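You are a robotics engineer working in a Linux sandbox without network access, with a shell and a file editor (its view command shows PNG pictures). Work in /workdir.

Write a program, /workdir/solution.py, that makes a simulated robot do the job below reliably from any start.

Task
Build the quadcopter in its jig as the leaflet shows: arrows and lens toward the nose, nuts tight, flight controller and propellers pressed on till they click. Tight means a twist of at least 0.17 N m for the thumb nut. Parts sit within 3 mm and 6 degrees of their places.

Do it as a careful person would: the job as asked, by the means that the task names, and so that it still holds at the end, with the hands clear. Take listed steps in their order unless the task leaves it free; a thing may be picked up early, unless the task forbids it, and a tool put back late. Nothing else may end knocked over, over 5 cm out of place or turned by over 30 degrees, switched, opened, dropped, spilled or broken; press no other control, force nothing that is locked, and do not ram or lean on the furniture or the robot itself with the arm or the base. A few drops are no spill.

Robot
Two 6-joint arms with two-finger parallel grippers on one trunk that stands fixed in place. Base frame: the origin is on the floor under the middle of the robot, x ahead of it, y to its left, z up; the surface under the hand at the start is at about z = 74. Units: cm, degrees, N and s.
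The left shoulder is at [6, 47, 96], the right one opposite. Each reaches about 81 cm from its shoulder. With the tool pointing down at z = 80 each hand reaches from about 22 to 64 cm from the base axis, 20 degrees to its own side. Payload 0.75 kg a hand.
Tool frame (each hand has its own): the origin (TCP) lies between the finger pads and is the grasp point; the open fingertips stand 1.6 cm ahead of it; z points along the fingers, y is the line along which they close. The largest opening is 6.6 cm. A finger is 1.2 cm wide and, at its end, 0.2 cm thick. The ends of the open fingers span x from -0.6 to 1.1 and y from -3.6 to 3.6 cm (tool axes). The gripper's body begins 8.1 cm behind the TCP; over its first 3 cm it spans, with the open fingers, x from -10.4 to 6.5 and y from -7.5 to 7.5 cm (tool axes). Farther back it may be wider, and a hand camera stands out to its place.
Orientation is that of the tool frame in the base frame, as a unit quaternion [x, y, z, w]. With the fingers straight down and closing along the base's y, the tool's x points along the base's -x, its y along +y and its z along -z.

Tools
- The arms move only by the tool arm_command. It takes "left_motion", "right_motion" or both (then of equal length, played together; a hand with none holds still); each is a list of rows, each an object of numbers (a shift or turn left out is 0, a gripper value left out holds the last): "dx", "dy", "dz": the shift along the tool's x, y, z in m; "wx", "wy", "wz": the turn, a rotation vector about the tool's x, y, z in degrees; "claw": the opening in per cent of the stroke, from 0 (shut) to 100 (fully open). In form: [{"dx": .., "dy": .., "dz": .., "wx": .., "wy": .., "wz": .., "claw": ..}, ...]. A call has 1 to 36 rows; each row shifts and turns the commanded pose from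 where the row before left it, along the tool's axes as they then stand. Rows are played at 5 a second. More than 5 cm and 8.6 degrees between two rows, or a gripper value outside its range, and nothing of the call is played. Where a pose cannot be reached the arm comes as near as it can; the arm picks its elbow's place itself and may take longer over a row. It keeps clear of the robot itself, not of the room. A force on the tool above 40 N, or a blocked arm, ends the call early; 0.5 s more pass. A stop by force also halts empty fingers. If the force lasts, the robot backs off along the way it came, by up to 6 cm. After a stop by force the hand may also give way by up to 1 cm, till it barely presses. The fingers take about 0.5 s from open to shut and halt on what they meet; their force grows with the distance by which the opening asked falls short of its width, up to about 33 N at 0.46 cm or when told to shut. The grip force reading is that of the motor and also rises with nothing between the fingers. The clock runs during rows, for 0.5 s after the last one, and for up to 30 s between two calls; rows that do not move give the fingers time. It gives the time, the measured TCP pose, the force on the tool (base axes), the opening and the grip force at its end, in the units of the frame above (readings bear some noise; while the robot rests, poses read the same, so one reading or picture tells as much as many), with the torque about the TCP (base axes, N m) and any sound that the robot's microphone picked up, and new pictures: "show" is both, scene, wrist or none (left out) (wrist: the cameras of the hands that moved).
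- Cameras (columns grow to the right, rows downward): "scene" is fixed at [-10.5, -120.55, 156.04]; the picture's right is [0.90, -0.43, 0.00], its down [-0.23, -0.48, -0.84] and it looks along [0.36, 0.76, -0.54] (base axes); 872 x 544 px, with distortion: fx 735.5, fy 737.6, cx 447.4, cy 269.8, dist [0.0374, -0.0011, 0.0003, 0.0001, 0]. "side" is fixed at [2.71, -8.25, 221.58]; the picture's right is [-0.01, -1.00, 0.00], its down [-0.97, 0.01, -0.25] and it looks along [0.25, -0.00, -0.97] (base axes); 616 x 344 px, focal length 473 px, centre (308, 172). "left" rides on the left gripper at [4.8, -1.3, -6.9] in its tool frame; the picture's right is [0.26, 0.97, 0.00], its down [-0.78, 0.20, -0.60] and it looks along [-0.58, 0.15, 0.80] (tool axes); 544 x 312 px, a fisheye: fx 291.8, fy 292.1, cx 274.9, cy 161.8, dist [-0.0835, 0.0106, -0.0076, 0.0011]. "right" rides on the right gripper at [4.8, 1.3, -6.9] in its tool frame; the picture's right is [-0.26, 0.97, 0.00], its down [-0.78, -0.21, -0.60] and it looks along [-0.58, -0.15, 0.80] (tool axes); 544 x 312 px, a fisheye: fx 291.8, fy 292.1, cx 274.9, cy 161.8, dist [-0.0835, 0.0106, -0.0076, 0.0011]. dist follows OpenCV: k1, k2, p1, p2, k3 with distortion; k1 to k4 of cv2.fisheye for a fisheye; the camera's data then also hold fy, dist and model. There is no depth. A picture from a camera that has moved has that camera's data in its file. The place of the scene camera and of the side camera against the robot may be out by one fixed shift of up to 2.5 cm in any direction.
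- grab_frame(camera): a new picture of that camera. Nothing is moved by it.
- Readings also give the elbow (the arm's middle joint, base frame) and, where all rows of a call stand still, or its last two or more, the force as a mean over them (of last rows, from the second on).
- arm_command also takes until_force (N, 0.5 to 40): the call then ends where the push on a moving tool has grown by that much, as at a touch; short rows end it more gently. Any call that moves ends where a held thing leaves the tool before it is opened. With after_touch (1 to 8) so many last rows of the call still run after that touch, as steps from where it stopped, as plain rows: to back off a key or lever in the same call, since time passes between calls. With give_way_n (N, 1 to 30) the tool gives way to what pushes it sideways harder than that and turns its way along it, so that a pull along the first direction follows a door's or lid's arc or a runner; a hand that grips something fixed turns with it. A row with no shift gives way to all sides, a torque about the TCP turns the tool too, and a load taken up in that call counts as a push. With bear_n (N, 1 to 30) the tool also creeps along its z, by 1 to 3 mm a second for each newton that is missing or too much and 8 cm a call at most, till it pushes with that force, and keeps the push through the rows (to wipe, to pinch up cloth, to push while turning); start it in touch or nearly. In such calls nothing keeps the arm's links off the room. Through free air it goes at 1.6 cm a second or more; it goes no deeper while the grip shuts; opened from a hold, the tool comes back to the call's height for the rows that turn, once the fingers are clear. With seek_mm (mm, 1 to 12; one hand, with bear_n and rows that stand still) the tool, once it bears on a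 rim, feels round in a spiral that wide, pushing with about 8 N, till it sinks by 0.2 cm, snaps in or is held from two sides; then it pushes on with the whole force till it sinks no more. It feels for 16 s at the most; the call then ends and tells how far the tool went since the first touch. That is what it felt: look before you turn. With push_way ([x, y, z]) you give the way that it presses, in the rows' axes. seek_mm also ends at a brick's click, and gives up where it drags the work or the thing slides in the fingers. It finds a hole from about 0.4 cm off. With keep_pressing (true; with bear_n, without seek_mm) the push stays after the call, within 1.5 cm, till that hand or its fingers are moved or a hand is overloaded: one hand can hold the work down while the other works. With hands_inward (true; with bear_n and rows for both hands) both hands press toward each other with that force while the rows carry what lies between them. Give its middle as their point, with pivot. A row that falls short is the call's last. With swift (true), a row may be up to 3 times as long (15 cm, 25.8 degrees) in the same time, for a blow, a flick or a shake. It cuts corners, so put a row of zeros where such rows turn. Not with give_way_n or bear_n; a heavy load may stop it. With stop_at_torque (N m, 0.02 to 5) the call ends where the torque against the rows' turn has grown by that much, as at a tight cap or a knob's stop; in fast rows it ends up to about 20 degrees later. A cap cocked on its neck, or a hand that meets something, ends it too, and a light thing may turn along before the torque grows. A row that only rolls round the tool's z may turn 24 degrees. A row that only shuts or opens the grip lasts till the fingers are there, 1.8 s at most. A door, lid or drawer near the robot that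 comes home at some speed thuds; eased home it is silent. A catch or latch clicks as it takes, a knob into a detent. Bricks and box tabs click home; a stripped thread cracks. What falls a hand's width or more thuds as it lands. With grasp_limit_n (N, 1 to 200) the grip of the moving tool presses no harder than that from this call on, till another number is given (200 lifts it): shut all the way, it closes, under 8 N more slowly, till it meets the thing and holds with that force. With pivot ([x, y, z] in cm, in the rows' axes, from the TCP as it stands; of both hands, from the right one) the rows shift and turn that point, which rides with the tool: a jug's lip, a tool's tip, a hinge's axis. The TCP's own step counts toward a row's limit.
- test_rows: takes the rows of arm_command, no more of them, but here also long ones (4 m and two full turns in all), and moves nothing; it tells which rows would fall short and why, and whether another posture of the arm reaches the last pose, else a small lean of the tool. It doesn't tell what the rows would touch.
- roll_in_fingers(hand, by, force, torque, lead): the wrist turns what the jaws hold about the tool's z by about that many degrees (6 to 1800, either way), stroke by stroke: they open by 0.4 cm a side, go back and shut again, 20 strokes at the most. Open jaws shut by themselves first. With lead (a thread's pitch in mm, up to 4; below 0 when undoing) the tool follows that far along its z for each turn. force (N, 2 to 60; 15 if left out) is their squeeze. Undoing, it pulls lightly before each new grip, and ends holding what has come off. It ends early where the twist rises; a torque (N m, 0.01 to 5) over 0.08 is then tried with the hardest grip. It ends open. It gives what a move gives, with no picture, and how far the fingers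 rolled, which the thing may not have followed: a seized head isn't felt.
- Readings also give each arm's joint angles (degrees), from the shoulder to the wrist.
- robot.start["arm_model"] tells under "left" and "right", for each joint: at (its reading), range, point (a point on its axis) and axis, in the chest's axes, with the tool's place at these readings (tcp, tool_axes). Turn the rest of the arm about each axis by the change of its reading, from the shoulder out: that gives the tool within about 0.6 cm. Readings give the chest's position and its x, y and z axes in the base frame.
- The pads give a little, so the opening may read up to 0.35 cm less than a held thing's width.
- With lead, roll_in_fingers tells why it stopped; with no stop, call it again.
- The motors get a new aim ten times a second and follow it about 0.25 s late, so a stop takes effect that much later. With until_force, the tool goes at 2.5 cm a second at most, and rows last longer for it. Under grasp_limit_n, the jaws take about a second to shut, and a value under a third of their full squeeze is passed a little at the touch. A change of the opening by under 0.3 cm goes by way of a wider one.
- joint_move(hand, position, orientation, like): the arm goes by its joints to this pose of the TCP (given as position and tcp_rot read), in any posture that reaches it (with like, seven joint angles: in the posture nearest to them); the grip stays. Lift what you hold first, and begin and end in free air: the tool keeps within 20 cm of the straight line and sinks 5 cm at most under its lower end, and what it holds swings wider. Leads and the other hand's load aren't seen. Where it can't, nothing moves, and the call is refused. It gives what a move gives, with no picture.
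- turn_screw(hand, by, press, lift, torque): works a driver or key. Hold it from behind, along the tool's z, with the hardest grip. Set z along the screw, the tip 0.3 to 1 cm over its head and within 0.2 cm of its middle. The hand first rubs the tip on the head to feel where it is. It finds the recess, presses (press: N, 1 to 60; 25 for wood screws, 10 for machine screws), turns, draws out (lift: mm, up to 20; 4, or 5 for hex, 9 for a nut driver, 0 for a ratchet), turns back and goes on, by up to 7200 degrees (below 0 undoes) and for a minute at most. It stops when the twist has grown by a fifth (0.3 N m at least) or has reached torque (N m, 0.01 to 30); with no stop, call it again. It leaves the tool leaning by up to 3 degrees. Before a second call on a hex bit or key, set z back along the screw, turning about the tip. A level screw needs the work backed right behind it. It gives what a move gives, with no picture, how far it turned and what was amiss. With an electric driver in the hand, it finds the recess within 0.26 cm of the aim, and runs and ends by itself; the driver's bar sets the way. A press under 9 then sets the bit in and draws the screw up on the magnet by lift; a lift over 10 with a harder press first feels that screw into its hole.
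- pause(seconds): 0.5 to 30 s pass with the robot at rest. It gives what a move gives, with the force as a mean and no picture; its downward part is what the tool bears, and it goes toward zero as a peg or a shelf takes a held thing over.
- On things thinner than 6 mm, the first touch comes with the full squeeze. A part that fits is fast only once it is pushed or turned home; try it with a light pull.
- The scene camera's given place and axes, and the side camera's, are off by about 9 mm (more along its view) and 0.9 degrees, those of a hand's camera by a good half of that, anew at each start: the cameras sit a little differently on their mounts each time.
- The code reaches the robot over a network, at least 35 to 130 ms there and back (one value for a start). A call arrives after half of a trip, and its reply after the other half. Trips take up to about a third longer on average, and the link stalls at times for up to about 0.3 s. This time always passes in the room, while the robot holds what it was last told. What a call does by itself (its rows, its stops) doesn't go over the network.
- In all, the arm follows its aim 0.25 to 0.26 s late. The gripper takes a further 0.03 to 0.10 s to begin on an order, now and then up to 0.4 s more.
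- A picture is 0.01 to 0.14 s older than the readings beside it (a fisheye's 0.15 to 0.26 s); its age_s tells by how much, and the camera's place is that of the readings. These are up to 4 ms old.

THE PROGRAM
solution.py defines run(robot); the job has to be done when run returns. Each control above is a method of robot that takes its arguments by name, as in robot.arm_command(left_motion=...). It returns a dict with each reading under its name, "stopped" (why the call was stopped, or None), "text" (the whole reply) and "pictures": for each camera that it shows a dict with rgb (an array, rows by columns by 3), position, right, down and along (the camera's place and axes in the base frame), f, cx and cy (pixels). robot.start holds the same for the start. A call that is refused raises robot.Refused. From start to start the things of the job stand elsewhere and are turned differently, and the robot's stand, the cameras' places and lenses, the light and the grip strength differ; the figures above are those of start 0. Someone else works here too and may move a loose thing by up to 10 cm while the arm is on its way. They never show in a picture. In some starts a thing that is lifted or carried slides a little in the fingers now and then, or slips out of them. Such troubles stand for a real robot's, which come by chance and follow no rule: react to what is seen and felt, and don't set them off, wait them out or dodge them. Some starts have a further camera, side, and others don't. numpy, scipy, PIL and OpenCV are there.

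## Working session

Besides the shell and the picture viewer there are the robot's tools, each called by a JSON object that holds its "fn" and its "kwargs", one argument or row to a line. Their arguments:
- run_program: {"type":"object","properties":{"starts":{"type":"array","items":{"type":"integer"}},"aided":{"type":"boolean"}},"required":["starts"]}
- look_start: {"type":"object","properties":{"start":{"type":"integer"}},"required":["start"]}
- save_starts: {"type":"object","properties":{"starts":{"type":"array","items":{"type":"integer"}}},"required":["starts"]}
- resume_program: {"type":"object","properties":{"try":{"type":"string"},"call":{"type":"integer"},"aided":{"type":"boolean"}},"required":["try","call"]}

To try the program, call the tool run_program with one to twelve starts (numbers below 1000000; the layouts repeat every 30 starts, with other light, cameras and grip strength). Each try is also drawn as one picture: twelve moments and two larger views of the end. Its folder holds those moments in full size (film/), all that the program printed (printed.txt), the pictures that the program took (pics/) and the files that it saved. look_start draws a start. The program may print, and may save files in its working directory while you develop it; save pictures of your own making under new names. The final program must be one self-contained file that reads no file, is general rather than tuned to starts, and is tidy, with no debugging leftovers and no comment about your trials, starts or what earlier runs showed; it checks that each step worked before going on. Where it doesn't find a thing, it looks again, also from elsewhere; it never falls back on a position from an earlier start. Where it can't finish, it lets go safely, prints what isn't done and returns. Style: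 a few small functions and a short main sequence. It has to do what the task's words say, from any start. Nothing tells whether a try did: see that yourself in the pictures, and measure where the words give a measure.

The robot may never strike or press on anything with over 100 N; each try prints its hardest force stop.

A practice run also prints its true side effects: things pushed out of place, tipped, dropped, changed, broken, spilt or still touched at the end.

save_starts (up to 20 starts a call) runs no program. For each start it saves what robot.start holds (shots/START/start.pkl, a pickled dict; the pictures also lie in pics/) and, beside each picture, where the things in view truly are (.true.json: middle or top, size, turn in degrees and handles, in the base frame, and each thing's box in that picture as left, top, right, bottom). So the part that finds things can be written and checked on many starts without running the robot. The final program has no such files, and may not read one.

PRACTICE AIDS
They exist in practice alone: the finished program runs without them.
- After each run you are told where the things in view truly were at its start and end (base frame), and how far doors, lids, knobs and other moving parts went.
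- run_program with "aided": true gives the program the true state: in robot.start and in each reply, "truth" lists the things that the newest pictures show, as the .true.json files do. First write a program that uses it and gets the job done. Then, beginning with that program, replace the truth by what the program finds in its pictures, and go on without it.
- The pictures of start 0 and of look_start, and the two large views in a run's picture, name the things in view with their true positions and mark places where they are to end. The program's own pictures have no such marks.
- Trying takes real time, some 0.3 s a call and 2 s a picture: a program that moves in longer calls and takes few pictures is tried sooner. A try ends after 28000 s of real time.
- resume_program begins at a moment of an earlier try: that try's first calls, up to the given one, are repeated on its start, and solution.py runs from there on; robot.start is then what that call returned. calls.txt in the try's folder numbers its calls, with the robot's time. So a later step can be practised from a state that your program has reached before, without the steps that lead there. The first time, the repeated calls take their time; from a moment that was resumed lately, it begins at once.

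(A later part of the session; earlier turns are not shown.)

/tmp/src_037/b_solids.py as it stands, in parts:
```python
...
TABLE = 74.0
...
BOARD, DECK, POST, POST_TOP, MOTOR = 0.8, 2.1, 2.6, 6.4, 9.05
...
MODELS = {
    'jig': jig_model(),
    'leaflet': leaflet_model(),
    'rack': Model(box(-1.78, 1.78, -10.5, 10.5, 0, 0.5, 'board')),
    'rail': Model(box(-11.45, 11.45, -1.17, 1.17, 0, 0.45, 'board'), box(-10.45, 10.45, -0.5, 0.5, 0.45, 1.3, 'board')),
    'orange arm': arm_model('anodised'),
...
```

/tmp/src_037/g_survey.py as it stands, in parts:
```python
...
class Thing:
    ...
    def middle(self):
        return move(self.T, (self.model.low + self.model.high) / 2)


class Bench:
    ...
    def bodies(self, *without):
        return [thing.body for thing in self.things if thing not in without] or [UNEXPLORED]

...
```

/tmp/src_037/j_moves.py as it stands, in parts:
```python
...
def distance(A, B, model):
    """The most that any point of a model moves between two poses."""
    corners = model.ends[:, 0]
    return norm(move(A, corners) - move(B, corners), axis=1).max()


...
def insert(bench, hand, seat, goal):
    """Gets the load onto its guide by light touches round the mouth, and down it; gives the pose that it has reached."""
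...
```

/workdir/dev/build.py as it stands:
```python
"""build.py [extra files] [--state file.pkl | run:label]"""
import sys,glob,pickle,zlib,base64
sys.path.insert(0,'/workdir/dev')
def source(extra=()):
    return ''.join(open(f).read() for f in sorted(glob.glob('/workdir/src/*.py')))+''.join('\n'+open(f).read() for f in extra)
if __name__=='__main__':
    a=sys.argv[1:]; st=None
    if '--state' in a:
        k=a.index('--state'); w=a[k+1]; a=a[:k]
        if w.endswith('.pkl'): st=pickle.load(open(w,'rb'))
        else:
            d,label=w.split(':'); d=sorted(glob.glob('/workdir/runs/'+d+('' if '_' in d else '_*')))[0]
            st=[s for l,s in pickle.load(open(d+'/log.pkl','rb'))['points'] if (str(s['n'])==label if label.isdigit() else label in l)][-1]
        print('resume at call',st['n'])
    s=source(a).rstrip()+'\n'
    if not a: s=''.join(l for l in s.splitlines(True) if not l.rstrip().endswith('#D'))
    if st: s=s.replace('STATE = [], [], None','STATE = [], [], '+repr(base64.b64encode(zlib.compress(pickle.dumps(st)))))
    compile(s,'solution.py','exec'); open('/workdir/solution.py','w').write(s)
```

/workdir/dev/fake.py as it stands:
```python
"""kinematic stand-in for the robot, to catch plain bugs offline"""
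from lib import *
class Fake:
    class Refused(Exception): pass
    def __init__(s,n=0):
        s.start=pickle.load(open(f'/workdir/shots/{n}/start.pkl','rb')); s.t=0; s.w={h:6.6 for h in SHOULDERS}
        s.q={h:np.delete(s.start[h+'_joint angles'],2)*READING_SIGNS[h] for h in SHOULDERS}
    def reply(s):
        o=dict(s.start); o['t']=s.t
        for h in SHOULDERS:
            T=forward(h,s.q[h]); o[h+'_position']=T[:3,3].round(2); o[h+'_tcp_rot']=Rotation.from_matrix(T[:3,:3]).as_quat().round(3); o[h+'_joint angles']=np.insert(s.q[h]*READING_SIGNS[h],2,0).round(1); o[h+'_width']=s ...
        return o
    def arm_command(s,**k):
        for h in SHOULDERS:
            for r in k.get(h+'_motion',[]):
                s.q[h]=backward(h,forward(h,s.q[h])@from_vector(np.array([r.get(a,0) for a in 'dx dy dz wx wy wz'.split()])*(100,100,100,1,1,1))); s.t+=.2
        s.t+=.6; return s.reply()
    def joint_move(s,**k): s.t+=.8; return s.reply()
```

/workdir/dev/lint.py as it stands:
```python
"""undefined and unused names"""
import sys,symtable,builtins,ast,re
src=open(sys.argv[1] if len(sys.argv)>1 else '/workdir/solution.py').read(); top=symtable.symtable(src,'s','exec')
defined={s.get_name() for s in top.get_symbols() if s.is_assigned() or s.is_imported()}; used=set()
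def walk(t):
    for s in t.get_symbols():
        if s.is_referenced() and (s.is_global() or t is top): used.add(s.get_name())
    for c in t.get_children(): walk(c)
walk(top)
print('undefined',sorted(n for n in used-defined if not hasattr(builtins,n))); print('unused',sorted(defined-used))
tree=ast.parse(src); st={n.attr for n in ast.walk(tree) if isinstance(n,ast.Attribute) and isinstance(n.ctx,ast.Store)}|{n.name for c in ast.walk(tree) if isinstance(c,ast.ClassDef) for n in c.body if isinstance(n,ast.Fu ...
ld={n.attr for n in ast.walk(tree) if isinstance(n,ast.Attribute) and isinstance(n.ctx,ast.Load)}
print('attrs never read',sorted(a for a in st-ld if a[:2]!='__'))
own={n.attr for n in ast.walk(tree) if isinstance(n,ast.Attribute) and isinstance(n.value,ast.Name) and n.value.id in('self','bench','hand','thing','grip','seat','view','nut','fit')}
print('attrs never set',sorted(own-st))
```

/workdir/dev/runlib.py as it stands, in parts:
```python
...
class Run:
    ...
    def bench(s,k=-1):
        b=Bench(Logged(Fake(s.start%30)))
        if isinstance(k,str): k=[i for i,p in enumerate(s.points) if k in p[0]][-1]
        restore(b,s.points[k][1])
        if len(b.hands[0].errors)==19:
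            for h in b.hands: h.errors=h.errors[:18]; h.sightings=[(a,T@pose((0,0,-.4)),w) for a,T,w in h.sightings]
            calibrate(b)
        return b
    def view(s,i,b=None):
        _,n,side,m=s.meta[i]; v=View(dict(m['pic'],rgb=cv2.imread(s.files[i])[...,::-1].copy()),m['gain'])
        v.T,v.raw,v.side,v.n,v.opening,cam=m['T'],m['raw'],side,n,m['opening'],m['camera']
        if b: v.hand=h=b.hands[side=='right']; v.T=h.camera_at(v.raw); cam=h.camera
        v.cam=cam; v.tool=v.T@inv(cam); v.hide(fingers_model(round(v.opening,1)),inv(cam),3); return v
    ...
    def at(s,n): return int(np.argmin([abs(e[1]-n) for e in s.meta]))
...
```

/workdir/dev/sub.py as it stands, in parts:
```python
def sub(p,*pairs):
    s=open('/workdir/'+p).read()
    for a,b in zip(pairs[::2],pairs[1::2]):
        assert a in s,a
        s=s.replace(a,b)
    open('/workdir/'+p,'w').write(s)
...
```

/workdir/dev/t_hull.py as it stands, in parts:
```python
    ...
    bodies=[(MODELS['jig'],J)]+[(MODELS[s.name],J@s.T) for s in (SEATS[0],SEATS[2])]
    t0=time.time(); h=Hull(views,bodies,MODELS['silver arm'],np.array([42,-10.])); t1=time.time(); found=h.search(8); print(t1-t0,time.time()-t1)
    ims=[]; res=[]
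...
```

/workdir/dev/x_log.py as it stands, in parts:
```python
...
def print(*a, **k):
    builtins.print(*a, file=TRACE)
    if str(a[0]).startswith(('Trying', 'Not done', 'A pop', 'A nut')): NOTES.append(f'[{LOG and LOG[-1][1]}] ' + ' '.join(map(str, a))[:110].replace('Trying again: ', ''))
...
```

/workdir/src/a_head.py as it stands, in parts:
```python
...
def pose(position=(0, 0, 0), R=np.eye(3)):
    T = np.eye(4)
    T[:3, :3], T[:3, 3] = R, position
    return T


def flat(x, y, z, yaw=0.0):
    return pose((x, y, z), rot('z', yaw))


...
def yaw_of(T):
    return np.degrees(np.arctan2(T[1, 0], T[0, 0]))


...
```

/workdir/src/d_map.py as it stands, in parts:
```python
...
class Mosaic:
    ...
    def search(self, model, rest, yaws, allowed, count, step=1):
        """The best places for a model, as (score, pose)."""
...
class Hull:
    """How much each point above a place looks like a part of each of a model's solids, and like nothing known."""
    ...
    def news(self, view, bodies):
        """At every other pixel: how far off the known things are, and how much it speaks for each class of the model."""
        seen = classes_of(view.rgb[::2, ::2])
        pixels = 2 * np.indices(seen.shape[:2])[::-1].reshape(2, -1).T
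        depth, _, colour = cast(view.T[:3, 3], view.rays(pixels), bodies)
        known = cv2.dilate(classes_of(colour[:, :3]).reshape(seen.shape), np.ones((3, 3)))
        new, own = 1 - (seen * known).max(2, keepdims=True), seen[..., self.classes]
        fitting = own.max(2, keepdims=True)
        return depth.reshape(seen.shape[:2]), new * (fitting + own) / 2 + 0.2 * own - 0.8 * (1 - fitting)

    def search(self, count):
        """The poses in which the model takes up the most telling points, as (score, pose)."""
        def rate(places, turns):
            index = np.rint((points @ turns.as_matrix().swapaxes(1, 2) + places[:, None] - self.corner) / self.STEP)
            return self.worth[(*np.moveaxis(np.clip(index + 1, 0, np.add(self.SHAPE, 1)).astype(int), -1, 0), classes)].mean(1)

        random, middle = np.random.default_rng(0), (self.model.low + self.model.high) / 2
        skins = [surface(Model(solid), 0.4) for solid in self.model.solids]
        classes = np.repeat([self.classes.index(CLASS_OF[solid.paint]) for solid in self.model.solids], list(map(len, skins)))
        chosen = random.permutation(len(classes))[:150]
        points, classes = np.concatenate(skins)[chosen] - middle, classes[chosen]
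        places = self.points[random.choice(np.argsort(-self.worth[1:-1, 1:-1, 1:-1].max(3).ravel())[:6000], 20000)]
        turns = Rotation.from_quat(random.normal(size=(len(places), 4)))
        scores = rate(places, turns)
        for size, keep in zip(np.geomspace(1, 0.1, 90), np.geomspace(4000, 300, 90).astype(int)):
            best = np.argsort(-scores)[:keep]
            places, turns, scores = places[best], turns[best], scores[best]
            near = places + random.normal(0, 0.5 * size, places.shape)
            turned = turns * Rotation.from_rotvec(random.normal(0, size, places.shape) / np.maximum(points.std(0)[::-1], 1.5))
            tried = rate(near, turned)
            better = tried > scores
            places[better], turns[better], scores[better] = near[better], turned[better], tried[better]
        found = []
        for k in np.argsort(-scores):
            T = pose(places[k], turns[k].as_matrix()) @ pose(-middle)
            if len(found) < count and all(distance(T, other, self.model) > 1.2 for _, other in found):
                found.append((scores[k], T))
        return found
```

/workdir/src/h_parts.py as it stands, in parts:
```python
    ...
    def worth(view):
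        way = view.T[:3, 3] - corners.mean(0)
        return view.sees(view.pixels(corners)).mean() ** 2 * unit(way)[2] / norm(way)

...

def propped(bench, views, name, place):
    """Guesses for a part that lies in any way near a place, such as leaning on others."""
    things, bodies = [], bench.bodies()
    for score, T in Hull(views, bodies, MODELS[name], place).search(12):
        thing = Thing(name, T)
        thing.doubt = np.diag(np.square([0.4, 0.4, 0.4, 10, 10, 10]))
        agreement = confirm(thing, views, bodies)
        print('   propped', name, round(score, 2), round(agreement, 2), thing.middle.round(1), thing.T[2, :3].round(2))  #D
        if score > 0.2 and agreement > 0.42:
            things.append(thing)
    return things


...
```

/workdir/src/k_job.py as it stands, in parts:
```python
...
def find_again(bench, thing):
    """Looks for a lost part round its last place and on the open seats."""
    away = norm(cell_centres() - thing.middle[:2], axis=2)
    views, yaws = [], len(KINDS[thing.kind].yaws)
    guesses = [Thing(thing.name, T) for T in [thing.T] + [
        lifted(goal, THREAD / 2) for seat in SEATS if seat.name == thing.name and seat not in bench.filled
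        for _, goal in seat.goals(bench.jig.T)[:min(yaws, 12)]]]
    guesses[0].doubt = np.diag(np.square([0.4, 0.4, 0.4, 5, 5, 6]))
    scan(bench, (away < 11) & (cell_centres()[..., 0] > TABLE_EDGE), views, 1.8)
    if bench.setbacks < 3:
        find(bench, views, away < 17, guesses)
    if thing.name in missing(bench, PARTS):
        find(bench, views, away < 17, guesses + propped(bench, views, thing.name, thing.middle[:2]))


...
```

```bash
cd /workdir; for r in 187 201 180 193; do echo == $r; grep -n "MISHAP\|DROP\|found\|relay\|  mount\|propped" runs/038_start$r/trace.txt | awk '/propped/{n++; if(n>3 && $5<0.42) next} !/propped/{n=0} {print}' | cut -c1-150 | sed -n 3,48p | if [ $r = 187 ]; then tail -26; elif [ $r = 201 ]; then head -34; else grep "propped\|MISHAP" | head -22; fi; done; python3 - <<'E'
import sys; sys.path.insert(0,'/workdir/dev')
from runlib import *
ims=[]
for r,n in (('038_start187',560),('038_start201',187)):
    R=Run(r); i=R.at(n)
    for k in range(i,i+6): ims.append(R.view(k).picture[...,::-1])
cv2.imwrite('/tmp/a.png',np.vstack([np.hstack(ims[i:i+3]) for i in range(0,12,3)]))
E
```

```text
== 187
81:   propped silver arm 0.45 0.45 [47.7  4.4 79. ] [-0.56 -0.77  0.31]
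82:   propped silver arm 0.45 0.22 [46.2  5.1 78.3] [-0.42 -0.89 -0.16]
83:   propped silver arm 0.45 0.77 [48.7  5.  76.7] [-0.11 -0.99 -0.02]
84:   propped silver arm 0.45 0.62 [48.5  5.1 77.6] [-0.25 -0.97 -0.  ]
85:   propped silver arm 0.45 0.33 [45.6  4.2 79.3] [-0.56 -0.7   0.43]
86:   found [('silver arm', 0.35, [48.7, 5.0, 76.7], 89)] missing []
88:  relay silver arm [48.9  9.1] 26.6 right 21 [ 28.    6.   76.5 -64.2  74.4 -65.8]
104:  mount orange arm [28.6 40.6] 5.2 left 19 [ -2.6   2.6   2.1   0.    0.  135. ]
135:  relay orange arm [55.5 27.8] 10.4 left 45 [ 46.   24.   74.3  10.6  -0.  179.7]
148:  mount orange arm [45.9 24.1] 1.5 left 7 [  2.6  -2.6   2.1   0.    0.  -45. ]
155:  DROP orange arm [  0.7  -0.7   8.3   0.    0.  -39.9]
157:[389] t=615 MISHAP the orange arm slipped out
158:   found [] missing ['orange arm']
159:   propped orange arm 0.46 0.37 [49.5  7.6 77.9] [-0.33 -0.95 -0.01]
160:   propped orange arm 0.45 0.18 [48.6  6.5 77.3] [-0.26 -0.87 -0.42]
161:   propped orange arm 0.45 0.18 [48.5  6.5 77.5] [-0.08 -0.9   0.42]
162:   propped orange arm 0.45 0.62 [49.5  8.  76.6] [-0.1  -0.99 -0.12]
163:   propped orange arm 0.44 0.16 [48.3  6.  77.5] [-0.22 -0.94 -0.25]
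164:   propped orange arm 0.44 0.32 [48.8  7.5 78.4] [-0.21 -0.95  0.23]
165:   propped orange arm 0.44 0.57 [49.6  7.9 77.5] [-0.26 -0.96 -0.12]
166:   propped orange arm 0.44 0.49 [50.   7.7 78.6] [-0.49 -0.87 -0.  ]
167:   propped orange arm 0.44 0.21 [48.6  6.5 79.4] [-0.4  -0.91  0.09]
168:   propped orange arm 0.43 0.22 [48.5  6.2 76.6] [-0.09 -0.97 -0.24]
169:   propped orange arm 0.43 0.24 [47.9  5.7 78.5] [-0.41 -0.49 -0.77]
170:   propped orange arm 0.43 0.2 [48.2  5.2 77.3] [-0.14 -0.83  0.54]
171:   found [('orange arm', 0.24, [49.7, 7.9, 77.6], 86)] missing []
== 201
4:  relay orange propeller [59.4  8.8] 22.1 left 24 [ 26.   6.  74.   0.   0. -75.]
17:  mount silver arm [48.  29.4] 0.0 left 0 [ 2.6  2.6  2.1  0.   0.  45. ]
24:  DROP silver arm [-0.5  2.8  9.3  0.   0.  68. ]
26:[183] t=319 MISHAP the silver arm slipped out
27:   found [] missing ['silver arm']
28:   propped silver arm 0.29 0.23 [44.1 10.3 78.4] [-0.3  -0.95  0.1 ]
29:   propped silver arm 0.29 0.23 [44.  10.4 78.7] [-0.4  -0.9  -0.18]
30:   propped silver arm 0.28 0.23 [44.1 10.3 77. ] [ 0.05 -0.98 -0.17]
40:   found [] missing ['silver arm']
41:   found [('top plate', 0.68, [41.1, -34.2, 74.7], 0), ('white propeller', 0.64, [72.3, -23.2, 75.0], 0), ('flight controller', 0.61, [32.0, -32.4,
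42:   found [('flight controller', 0.72, [31.9, -32.4, 74.5], 0), ('top plate', 0.7, [41.0, -34.3, 74.6], 0), ('white propeller', 0.64, [72.2, -23.4, 
44:  mount silver arm [30.7 44.9] 2.4 left 7 [ 2.6  2.6  2.1  0.   0.  45. ]
100:  mount orange arm [31.7 27.7] 0.9 left 0 [ -2.6   2.6   2.1   0.    0.  135. ]
107:  DROP orange arm [ 1.7  1.9  9.6  0.   0.  86. ]
109:[443] t=716 MISHAP the orange arm slipped out
110:   found [] missing ['orange arm', 'silver arm']
111:   propped orange arm 0.33 0.15 [43.2 13.  78.7] [-0.46 -0.88 -0.12]
112:   propped orange arm 0.33 0.12 [46.  11.3 79.2] [-0.52 -0.85  0.03]
113:   propped orange arm 0.33 0.14 [45.7 11.1 79. ] [-0.48 -0.87 -0.12]
123:   found [] missing ['orange arm', 'silver arm']
124:   found [] missing ['orange arm', 'silver arm']
125:   propped silver arm 0.33 0.36 [44.8 10.5 78.1] [-0.44 -0.68 -0.59]
126:   propped silver arm 0.33 0.33 [44.9 10.3 77.7] [-0.36 -0.68 -0.63]
127:   propped silver arm 0.33 0.16 [44.1 10.6 76.8] [-0.09 -0.99 -0.07]
137:   found [] missing ['orange arm', 'silver arm']
138:   found [('top plate', 0.7, [41.2, -34.3, 74.7], 1), ('flight controller', 0.63, [31.9, -32.4, 74.6], 0), ('white propeller', 0.58, [72.2, -23.4,
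139:   found [('flight controller', 0.7, [31.9, -32.4, 74.5], 0), ('top plate', 0.68, [41.0, -34.2, 74.6], 0), ('white propeller', 0.66, [72.3, -23.3,
141:  mount orange arm [54.7 21.6] 1.7 left 7 [  2.6  -2.6   2.1   0.    0.  -45. ]
188:[682] t=1118 MISHAP no orange arm is to be seen
189:   propped orange arm 0.34 0.16 [44.9 11.2 76.3] [-0.03 -0.91 -0.41]
190:   propped orange arm 0.33 0.15 [46.4 11.1 78.1] [-0.34  0.94 -0.08]
191:   propped orange arm 0.33 0.27 [46.  12.2 79.7] [-0.47  0.17  0.87]
201:   found [] missing ['orange arm', 'silver arm']
202:   propped silver arm 0.31 0.16 [44.2 11.5 79.1] [ 0.05  1.   -0.06]
== 180
29:[188] t=309 MISHAP the silver arm slipped out
63:[242] t=380 MISHAP the orange arm does not sit in its place
114:[331] t=495 MISHAP the orange arm slipped out
167:[428] t=631 MISHAP the silver arm slipped out
174:[451] t=665 MISHAP the silver arm is not under the fingers
176:   propped silver arm 0.35 0.17 [ 25.3 -12.4  81.4] [0.03 0.72 0.69]
177:   propped silver arm 0.35 0.21 [ 24.6 -12.5  80.7] [ 0.26 -0.91  0.32]
178:   propped silver arm 0.35 0.08 [ 25.4 -12.1  80.4] [0.1  0.99 0.05]
201:[635] t=981 MISHAP the silver arm slipped out
202:   propped silver arm 0.36 0.34 [43.8 -5.7 78.1] [-0.11 -0.99  0.08]
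203:   propped silver arm 0.36 0.34 [44.3 -5.9 78.6] [-0.46 -0.67  0.58]
204:   propped silver arm 0.35 0.32 [43.5 -6.5 77.6] [-0.17 -0.89 -0.42]
215:   propped silver arm 0.33 0.1 [ 25.  -18.1  81.3] [0.04 0.02 1.  ]
216:   propped silver arm 0.33 0.12 [ 25.3 -19.3  80.5] [-0.04  0.   -1.  ]
217:   propped silver arm 0.33 0.04 [ 25.3 -18.1  79.3] [ 0.39 -0.92 -0.06]
234:[825] t=1314 MISHAP the silver arm needs another grip
235:   propped silver arm 0.19 0.27 [ 43.1 -10.8  77.4] [ 0.22 -0.96  0.17]
236:   propped silver arm 0.18 0.25 [ 41.9 -13.5  77.1] [0.25 0.96 0.15]
237:   propped silver arm 0.17 0.24 [ 45.5 -12.1  79.1] [ 0.24 -0.97 -0.03]
== 193
40:[222] t=383 MISHAP the orange arm slipped out
98:[321] t=529 MISHAP the orange arm slipped out
170:[449] t=716 MISHAP the orange arm is not where it was put
184:[487] t=770 MISHAP the silver arm slipped out
270:[632] t=985 MISHAP the silver arm is not where it was
282:[666] t=1035 MISHAP the silver arm slipped out
347:[768] t=1169 MISHAP the power board slipped out
```

View /tmp/a.png

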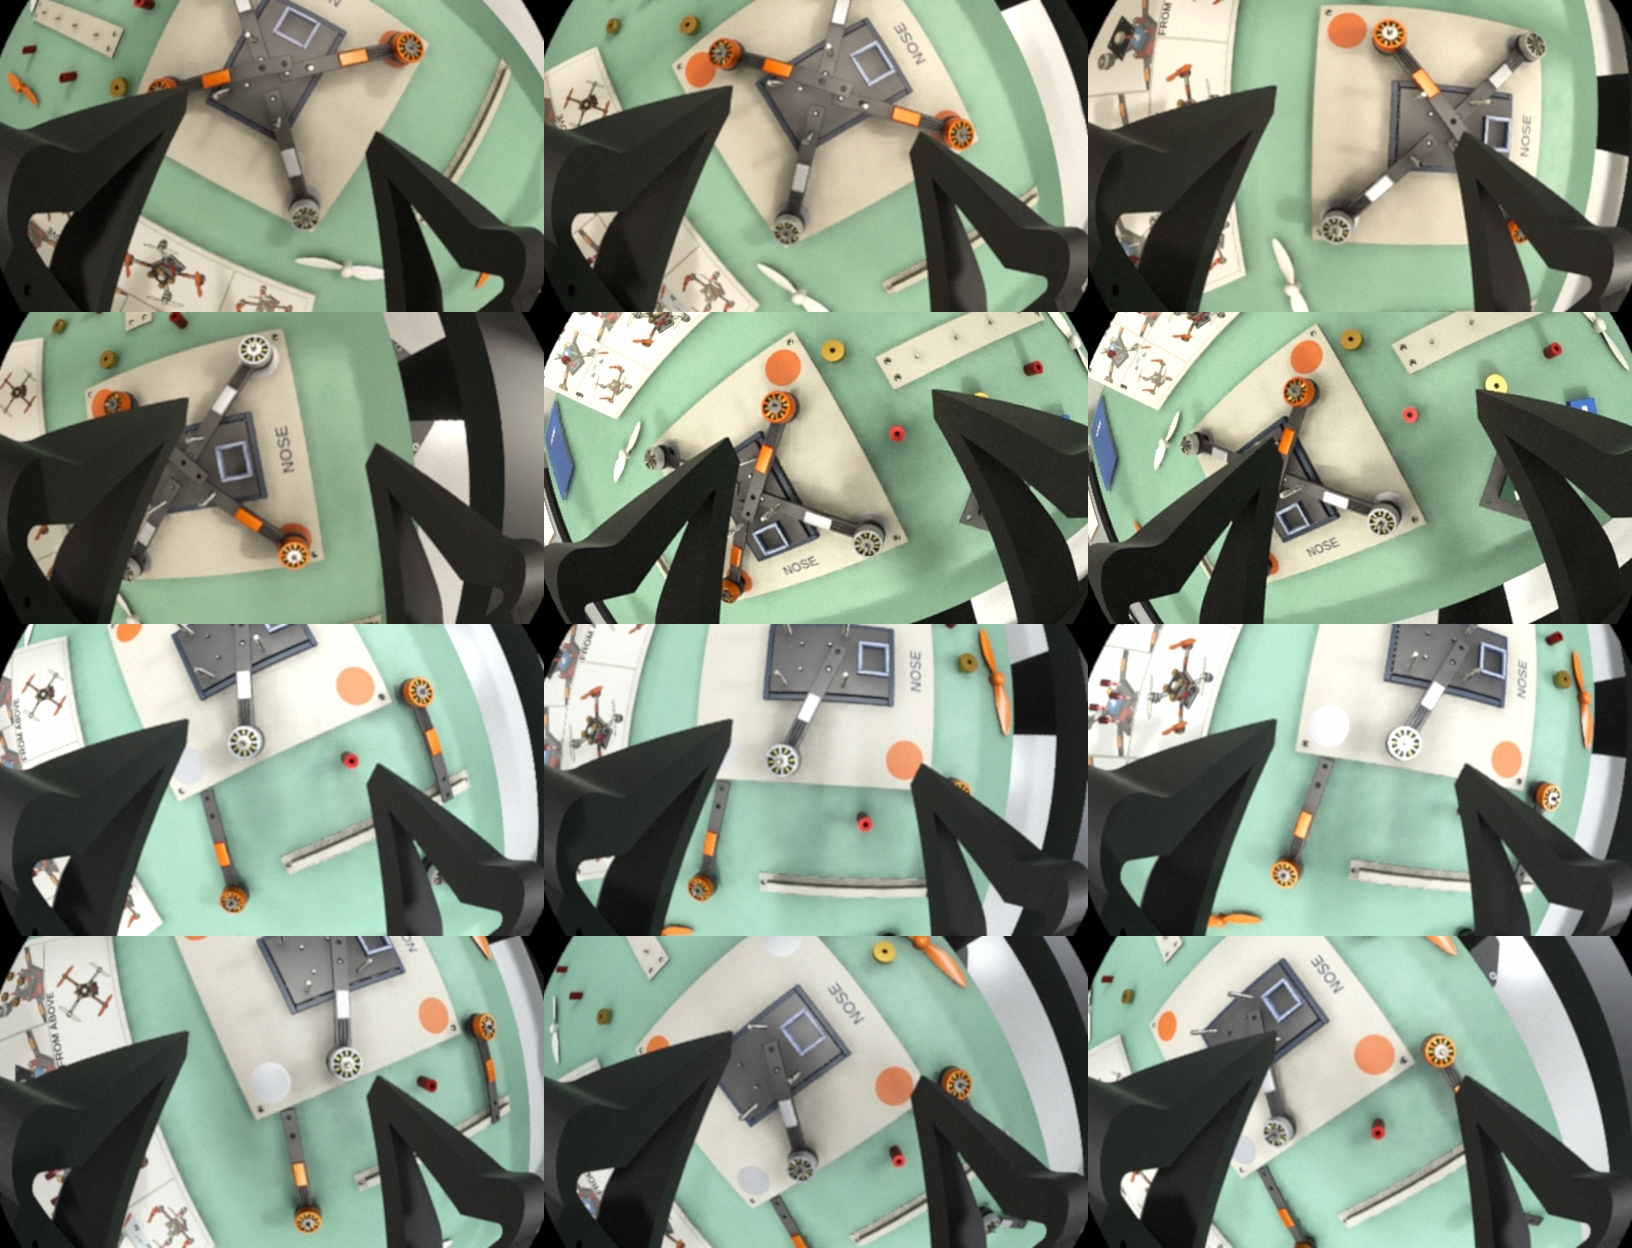

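```bash
cd /workdir; python3 - <<'E'
import sys; sys.path.insert(0,'/workdir/dev')
from sub import sub
sub('src/d_map.py', '''    def search(self, count):
        """The poses in which the model takes up the most telling points, as (score, pose)."""''', '''    def search(self, count, freedom):
        """The poses in which the model takes up the most telling points, as (score, pose); it stays upright as far as freedom is 0."""''',
"""        places = self.points[random.choice(np.argsort(-self.worth[1:-1, 1:-1, 1:-1].max(3).ravel())[:6000], 20000)]
        turns = Rotation.from_quat(random.normal(size=(len(places), 4)))
""", """        turns = Rotation.from_quat(random.normal(size=(20000, 4)) * (*freedom[:2], 1, 1))
        telling = self.points[np.argsort(-self.worth[1:-1, 1:-1, 1:-1].max(3).ravel())[:6000]]
        places = random.choice(telling, len(turns)) - turns.apply(random.choice(points, len(turns)))
""", """random.normal(0, size, places.shape) / np.maximum""", """random.normal(0, size, places.shape) * (*freedom, 1) / np.maximum""")
sub('src/d_map.py', "(*freedom[:2], 1, 1)", "(freedom, freedom, 1, 1)", "* (*freedom, 1) /", "* (freedom, freedom, 1) /")
sub('src/h_parts.py', """    things, bodies = [], bench.bodies()
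    for score, T in Hull(views, bodies, MODELS[name], place).search(12):
""", """    things, bodies = [], bench.bodies()
    hull = Hull(views, bodies, MODELS[name], place)
    for score, T in hull.search(8, 0) + hull.search(12, 1):
""", "score > 0.2 and", "score > 0.1 and")
E
cat > dev/t_prop.py <<'E'
import sys; sys.path.insert(0,'/workdir/dev')
from runlib import *
import lib
r,n=sys.argv[1],int(sys.argv[2]); R=Run(r)
k=[i for i,p in enumerate(R.points) if p[1]['n']==n and 'MISHAP' in p[0]][0]; b=R.bench(k); t=b.lost[-1]
fits={e[1] for e in R.log if e[0]=='fit'}
i=R.at(n+4); views=[R.view(j) for j in range(i,i+int(sys.argv[3]))]
out=[]; lib.print=lambda *a: out.append(a[2:])
t0=time.time(); g=propped(b,views,t.name,t.middle[:2])
print(r,n,t.name,'up',*sorted(out[:8],key=lambda a:-a[1])[:2],'\n   any',*sorted(out[8:],key=lambda a:-a[1])[:1],len(g),round(time.time()-t0))
E
for a in "038_start187 556 8" "038_start201 183 7" "038_start201 443 7" "038_start187 389 7" "038_start187 263 7" "038_start180 635 7" "038_start193 768 7" "038_start193 666 7"; do OMP_NUM_THREADS=1 timeout 100 python3 dev/t_prop.py $a 2>&1 | tail -2 | sed 's/np.float64//g; s/array//g' & done; wait
```

```text
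038_start193 768 power board up ((0.4), (0.89), ([62.7, -8. , 75.6]), ([-0.,  0.,  1.])) ((0.34), (0.89), ([62.7, -8. , 75.6]), ([-0.,  0.,  1.])) 
   any ((0.34), (0.89), ([62.7, -8. , 75.6]), ([-0.,  0.,  1.])) 11 55
038_start187 556 orange arm up ((0.24), (0.19), ([46.6,  5.5, 78.3]), ([0., 0., 1.])) ((0.24), (0.17), ([46.1,  4.8, 77.9]), ([0., 0., 1.])) 
   any ((0.26), (0.29), ([50.3,  5.2, 79. ]), ([-0.48, -0.75,  0.46])) 0 59
038_start201 183 silver arm up ((0.24), (0.79), ([45.8, 11.8, 77.1]), ([-0.02, -0.01,  1.  ])) ((0.25), (0.39), ([44.9,  9.5, 77.9]), ([-0.09,  0.02,  1.  ])) 
   any ((0.28), (0.32), ([45.4,  9.6, 78.7]), ([-0.2 ,  0.8 ,  0.56])) 1 57
038_start180 635 silver arm up ((0.32), (0.69), ([44.6, -6.1, 78.2]), ([-0.19, -0.2 ,  0.96])) ((0.32), (0.63), ([44.6, -6.1, 78.2]), ([-0.19, -0.17,  0.97])) 
   any ((0.36), (0.47), ([44.3, -6. , 78.4]), ([-0.24, -0.58,  0.78])) 4 59
038_start187 389 orange arm up ((0.4), (0.29), ([49.2,  8.1, 77.5]), ([0., 0., 1.])) ((0.41), (0.24), ([48.4,  7.1, 77.7]), ([0., 0., 1.])) 
   any ((0.46), (0.65), ([49.6,  7.9, 77.2]), ([-0.22, -0.97, -0.1 ])) 5 60
038_start187 263 silver arm up ((0.45), (0.33), ([48.5,  5. , 76.7]), ([-0.07, -0.13,  0.99])) ((0.46), (0.26), ([49.1,  5. , 77.1]), ([0., 0., 1.])) 
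   any ((0.48), (0.71), ([48.6,  5. , 77.1]), ([-0.21, -0.98, -0.05])) 4 61
038_start201 443 orange arm up ((0.33), (0.2), ([45.1, 10.1, 77.3]), ([0., 0., 1.])) ((0.33), (0.14), ([44.6,  9.3, 77.1]), ([0., 0., 1.])) 
   any ((0.35), (0.19), ([42.1, 13. , 78.4]), ([-0.11, -0.99, -0.05])) 0 60
038_start193 666 silver arm up ((0.47), (0.32), ([ 45.4, -18.4,  76.2]), ([0.01, 0.09, 1.  ])) ((0.49), (0.3), ([ 45.4, -18.3,  76.2]), ([0., 0., 1.])) 
   any ((0.55), (0.68), ([ 44.3, -18.3,  75.5]), ([-0.01,  1.  , -0.04])) 6 62
```

```bash
cd /workdir; nproc; cp -r src /tmp/src_039a; python3 - <<'E'
import sys; sys.path.insert(0,'/workdir/dev')
from sub import sub
sub('src/d_map.py', "new * (fitting + own) / 2 + 0.2 * own", "new * (0.25 * fitting + 0.75 * own) + 0.2 * own",
"""        chosen = random.permutation(len(classes))[:150]
""", """        chosen = np.argsort(random.random(len(classes)) * np.bincount(classes)[classes] ** 0.7)[:120]
""")
E
for a in "038_start187 556 8" "038_start201 183 7" "038_start187 389 7" "038_start180 635 7" "038_start187 263 7" "038_start201 443 7"; do OMP_NUM_THREADS=1 timeout 100 python3 dev/t_prop.py $a 2>&1 | tail -2 | sed 's/np.float64//g; s/array//g' & done; wait; sed -i 's/h.search(8)/h.search(12,1)/' dev/t_hull.py; python3 dev/t_hull.py | cut -c1-120 | sort -k1,1 | awk '{print}' | head -14
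```

```text
2
038_start187 556 orange arm up ((0.16), (0.15), ([45.4,  3.6, 77.5]), ([0., 0., 1.])) ((0.16), (0.14), ([48.8,  6.6, 77.9]), ([0., 0., 1.])) 
   any ((0.19), (0.27), ([50.2,  5.1, 78.7]), ([-0.26, -0.72,  0.64])) 0 41
038_start187 389 orange arm up ((0.34), (0.28), ([48.9,  7.8, 77.4]), ([0., 0., 1.])) ((0.33), (0.25), ([48.4,  6.9, 77.7]), ([0., 0., 1.])) 
   any ((0.36), (0.63), ([49.6,  8. , 77.2]), ([-0.21, -0.98, -0.05])) 6 41
038_start180 635 silver arm up ((0.28), (0.68), ([44.6, -6.1, 78.2]), ([-0.19, -0.2 ,  0.96])) ((0.28), (0.52), ([44.6, -6.1, 78.1]), ([-0.15, -0.09,  0.98])) 
   any ((0.3), (0.69), ([44.6, -6.1, 78.3]), ([-0.19, -0.21,  0.96])) 6 41
038_start201 443 orange arm up ((0.25), (0.59), ([47. , 12.6, 79.1]), ([ 0.24, -0.19,  0.95])) ((0.26), (0.18), ([45.2, 10.5, 79.6]), ([0., 0., 1.])) 
   any ((0.26), (0.22), ([48.3, 14.7, 81. ]), ([-0.93, -0.19,  0.32])) 1 41
038_start201 183 silver arm up ((0.25), (0.78), ([45.8, 11.8, 77.1]), ([-0.  , -0.01,  1.  ])) ((0.23), (0.78), ([45.8, 11.8, 77.1]), ([-0.01, -0.01,  1.  ])) 
   any ((0.25), (0.61), ([45.7, 11.8, 77.4]), ([-0.15,  0.02,  0.99])) 7 41
038_start187 263 silver arm up ((0.35), (0.35), ([48.4,  5. , 76.9]), ([-0.08, -0.08,  0.99])) ((0.36), (0.33), ([48.3,  5.1, 77.4]), ([0.  , 0.08, 1.  ])) 
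   any ((0.4), (0.64), ([48.4,  5. , 77.8]), ([-0.28, -0.96, -0.01])) 4 43
0.332 [40.261 -4.33  77.507] [ 0.083  0.971 -0.222] -> 0.26 0.26 [40.261 -4.33  77.507] [ 0.083  0.971 -0.222] 55
0.333 [40.409 -4.056 76.368] [ 0.012 -0.935 -0.355] -> 0.36 0.41 [40.193 -4.336 78.098] [-0.212 -0.932 -0.294] -130
0.341 [39.735 -4.671 78.735] [-0.144 -0.052  0.988] -> 0.4 0.41 [39.802 -3.93  78.728] [-0.216 -0.132  0.967] -130
0.342 [40.087 -5.025 78.996] [-0.447 -0.891 -0.083] -> 0.4 0.47 [40.591 -4.199 78.221] [-0.4   -0.889  0.224] -134
0.348 [40.081 -4.529 78.405] [-0.243 -0.524  0.817] -> 0.42 0.42 [39.788 -3.883 78.652] [-0.249 -0.131  0.96 ] -130
0.358 [40.053 -3.849 77.292] [-0.104 -0.594 -0.798] -> 0.36 0.36 [40.616 -4.044 78.038] [-0.069 -0.692 -0.718] -131
0.359 [39.898 -5.048 78.684] [-0.311 -0.776 -0.548] -> 0.31 0.35 [40.412 -4.219 78.263] [-0.409 -0.849 -0.334] -131
0.372 [39.365 -5.254 78.172] [-0.372 -0.911  0.177] -> 0.55 0.71 [40.528 -4.082 77.74 ] [-0.257 -0.878  0.404] -130
0.373 [40.279 -4.527 78.545] [ 0.012 -0.997 -0.071] -> 0.44 0.44 [40.651 -3.774 77.461] [-0.216 -0.976  0.013] -129
0.375 [39.522 -3.278 77.751] [-0.127  0.991 -0.03 ] -> 0.44 0.48 [39.693 -3.465 77.545] [-0.254  0.922 -0.293] -125
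0.378 [39.899 -4.256 76.807] [-0.065 -0.996  0.068] -> 0.47 0.69 [40.536 -4.051 77.701] [-0.259 -0.88   0.397] -131
0.403 [39.727 -4.761 78.029] [-0.191 -0.98   0.049] -> 0.67 0.7 [40.548 -4.03  77.683] [-0.261 -0.876  0.407] -131
2.4424006938934326 1.3425099849700928
```

```bash
cd /workdir; python3 - <<'E'
import sys; sys.path.insert(0,'/workdir/dev')
from sub import sub
sub('src/h_parts.py', """def propped(bench, views, name, place):
    \"\"\"Guesses for a part that lies in any way near a place, such as leaning on others.\"\"\"
    things, bodies = [], bench.bodies()
    hull = Hull(views, bodies, MODELS[name], place)
    for score, T in hull.search(8, 0) + hull.search(12, 1):
        thing = Thing(name, T)
""", """def propped(bench, views, lost):
    \"\"\"Guesses for a lost part that has landed in any way near its last place, such as on the frame or leaning on it.\"\"\"
    things, bodies = [], bench.bodies()
    hull, below = Hull(views, bodies, lost.model, lost.middle[:2]), flat(*lost.T[:2, 3], TABLE + DECK + 0.2, yaw_of(lost.T))
    for T in hull.search(8, 0) + hull.search(12, 1) + [below @ pose((x, y, 0)) for x in (-1, 0, 1) for y in (-1, 0, 1)]:
        thing = Thing(lost.name, T)
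""", "print('   propped', name, round(score, 2),", "print('   propped', lost.name, 0,", "if score > 0.1 and agreement > 0.42:", "if agreement > 0.42:")
sub('src/k_job.py', "propped(bench, views, thing.name, thing.middle[:2])", "propped(bench, views, thing)")
sub('src/d_map.py', "most telling points, as (score, pose); it stays upright as far as freedom is 0.", "most telling points: upright with freedom 0, any way up with 1.",
"""            if len(found) < count and all(distance(T, other, self.model) > 1.2 for _, other in found):
                found.append((scores[k], T))""", """            if len(found) < count and scores[k] > 0.1 and all(distance(T, other, self.model) > 1.2 for other in found):
                found.append(T)""")
sub('dev/t_prop.py', "propped(b,views,t.name,t.middle[:2])", "propped(b,views,t)", "out[8:],key=lambda a:-a[1])[:1]", "out[8:-9],key=lambda a:-a[1])[:1],'\\n   below',*sorted(out[-9:],key=lambda a:-a[1])[:2]")
E
for a in "038_start187 556 8" "038_start201 183 7"; do OMP_NUM_THREADS=1 timeout 100 python3 dev/t_prop.py $a 2>&1 | tail -3 | sed 's/np.float64//g; s/array//g' & done; wait; grep DROP runs/038_start187/trace.txt | tail -1; grep -n "does not go on" -B6 runs/038_start180/trace.txt | head -12
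```

```text
038_start201 183 silver arm up (0, (0.78), ([45.8, 11.8, 77.1]), ([-0.  , -0.01,  1.  ])) (0, (0.78), ([45.8, 11.8, 77.1]), ([-0.01, -0.01,  1.  ])) 
   any (0, (0.61), ([45.7, 11.8, 77.4]), ([-0.15,  0.02,  0.99])) 
   below (0, (0.78), ([45.8, 11.8, 77.1]), ([-0.01, -0.01,  1.  ])) (0, (0.76), ([45.8, 11.8, 77.1]), ([-0.01, -0.02,  1.  ])) 11 14
038_start187 556 orange arm up (0, (0.15), ([45.4,  3.6, 77.5]), ([0., 0., 1.])) (0, (0.14), ([48.8,  6.6, 77.9]), ([0., 0., 1.])) 
   any (0, (0.27), ([50.2,  5.1, 78.7]), ([-0.26, -0.72,  0.64])) 
   below (0, (0.64), ([48.1,  3.8, 77.3]), ([-0.07,  0.02,  1.  ])) (0, (0.64), ([48.1,  3.8, 77.4]), ([-0.07,  0.02,  1.  ])) 7 14
  DROP orange arm [ -0.5  -0.8   9.2   0.    0.  -50. ]
528-    lower -0.37 [1.3 1.5 3.2] [0.4, 1.0, 5.5]
529-   attempt 29 offset [1.  0.5] depth 0.05
530-    lower -0.37 [1.9 0.9 3.5] [0.3, 0.5, 5.9]
531-   attempt 30 offset [-2.2  0.2] depth 0.02
532-    lower -0.37 [1.  0.6 3.2] [-0.8, 0.6, 5.8]
533-   attempt 31 offset [ 0.4 -1.8] depth 0.05
534:Trying again: the silver arm does not go on
535:[1485] t=2247 MISHAP the silver arm does not go on
```

```bash
cd /workdir; python3 dev/build.py; python3 dev/lint.py; grep -nE '#D|NOTES|TRACE|checkpoint|open\(|x_drop' solution.py | head; python3 -c "import solution; print('ok')"; wc solution.py; diff /tmp/final_037.py solution.py | wc -l
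```

```text
undefined []
unused ['run']
attrs never read []
attrs never set ['SHAPE', 'STEP']
ok
  2176  13459 106417 solution.py
106
```

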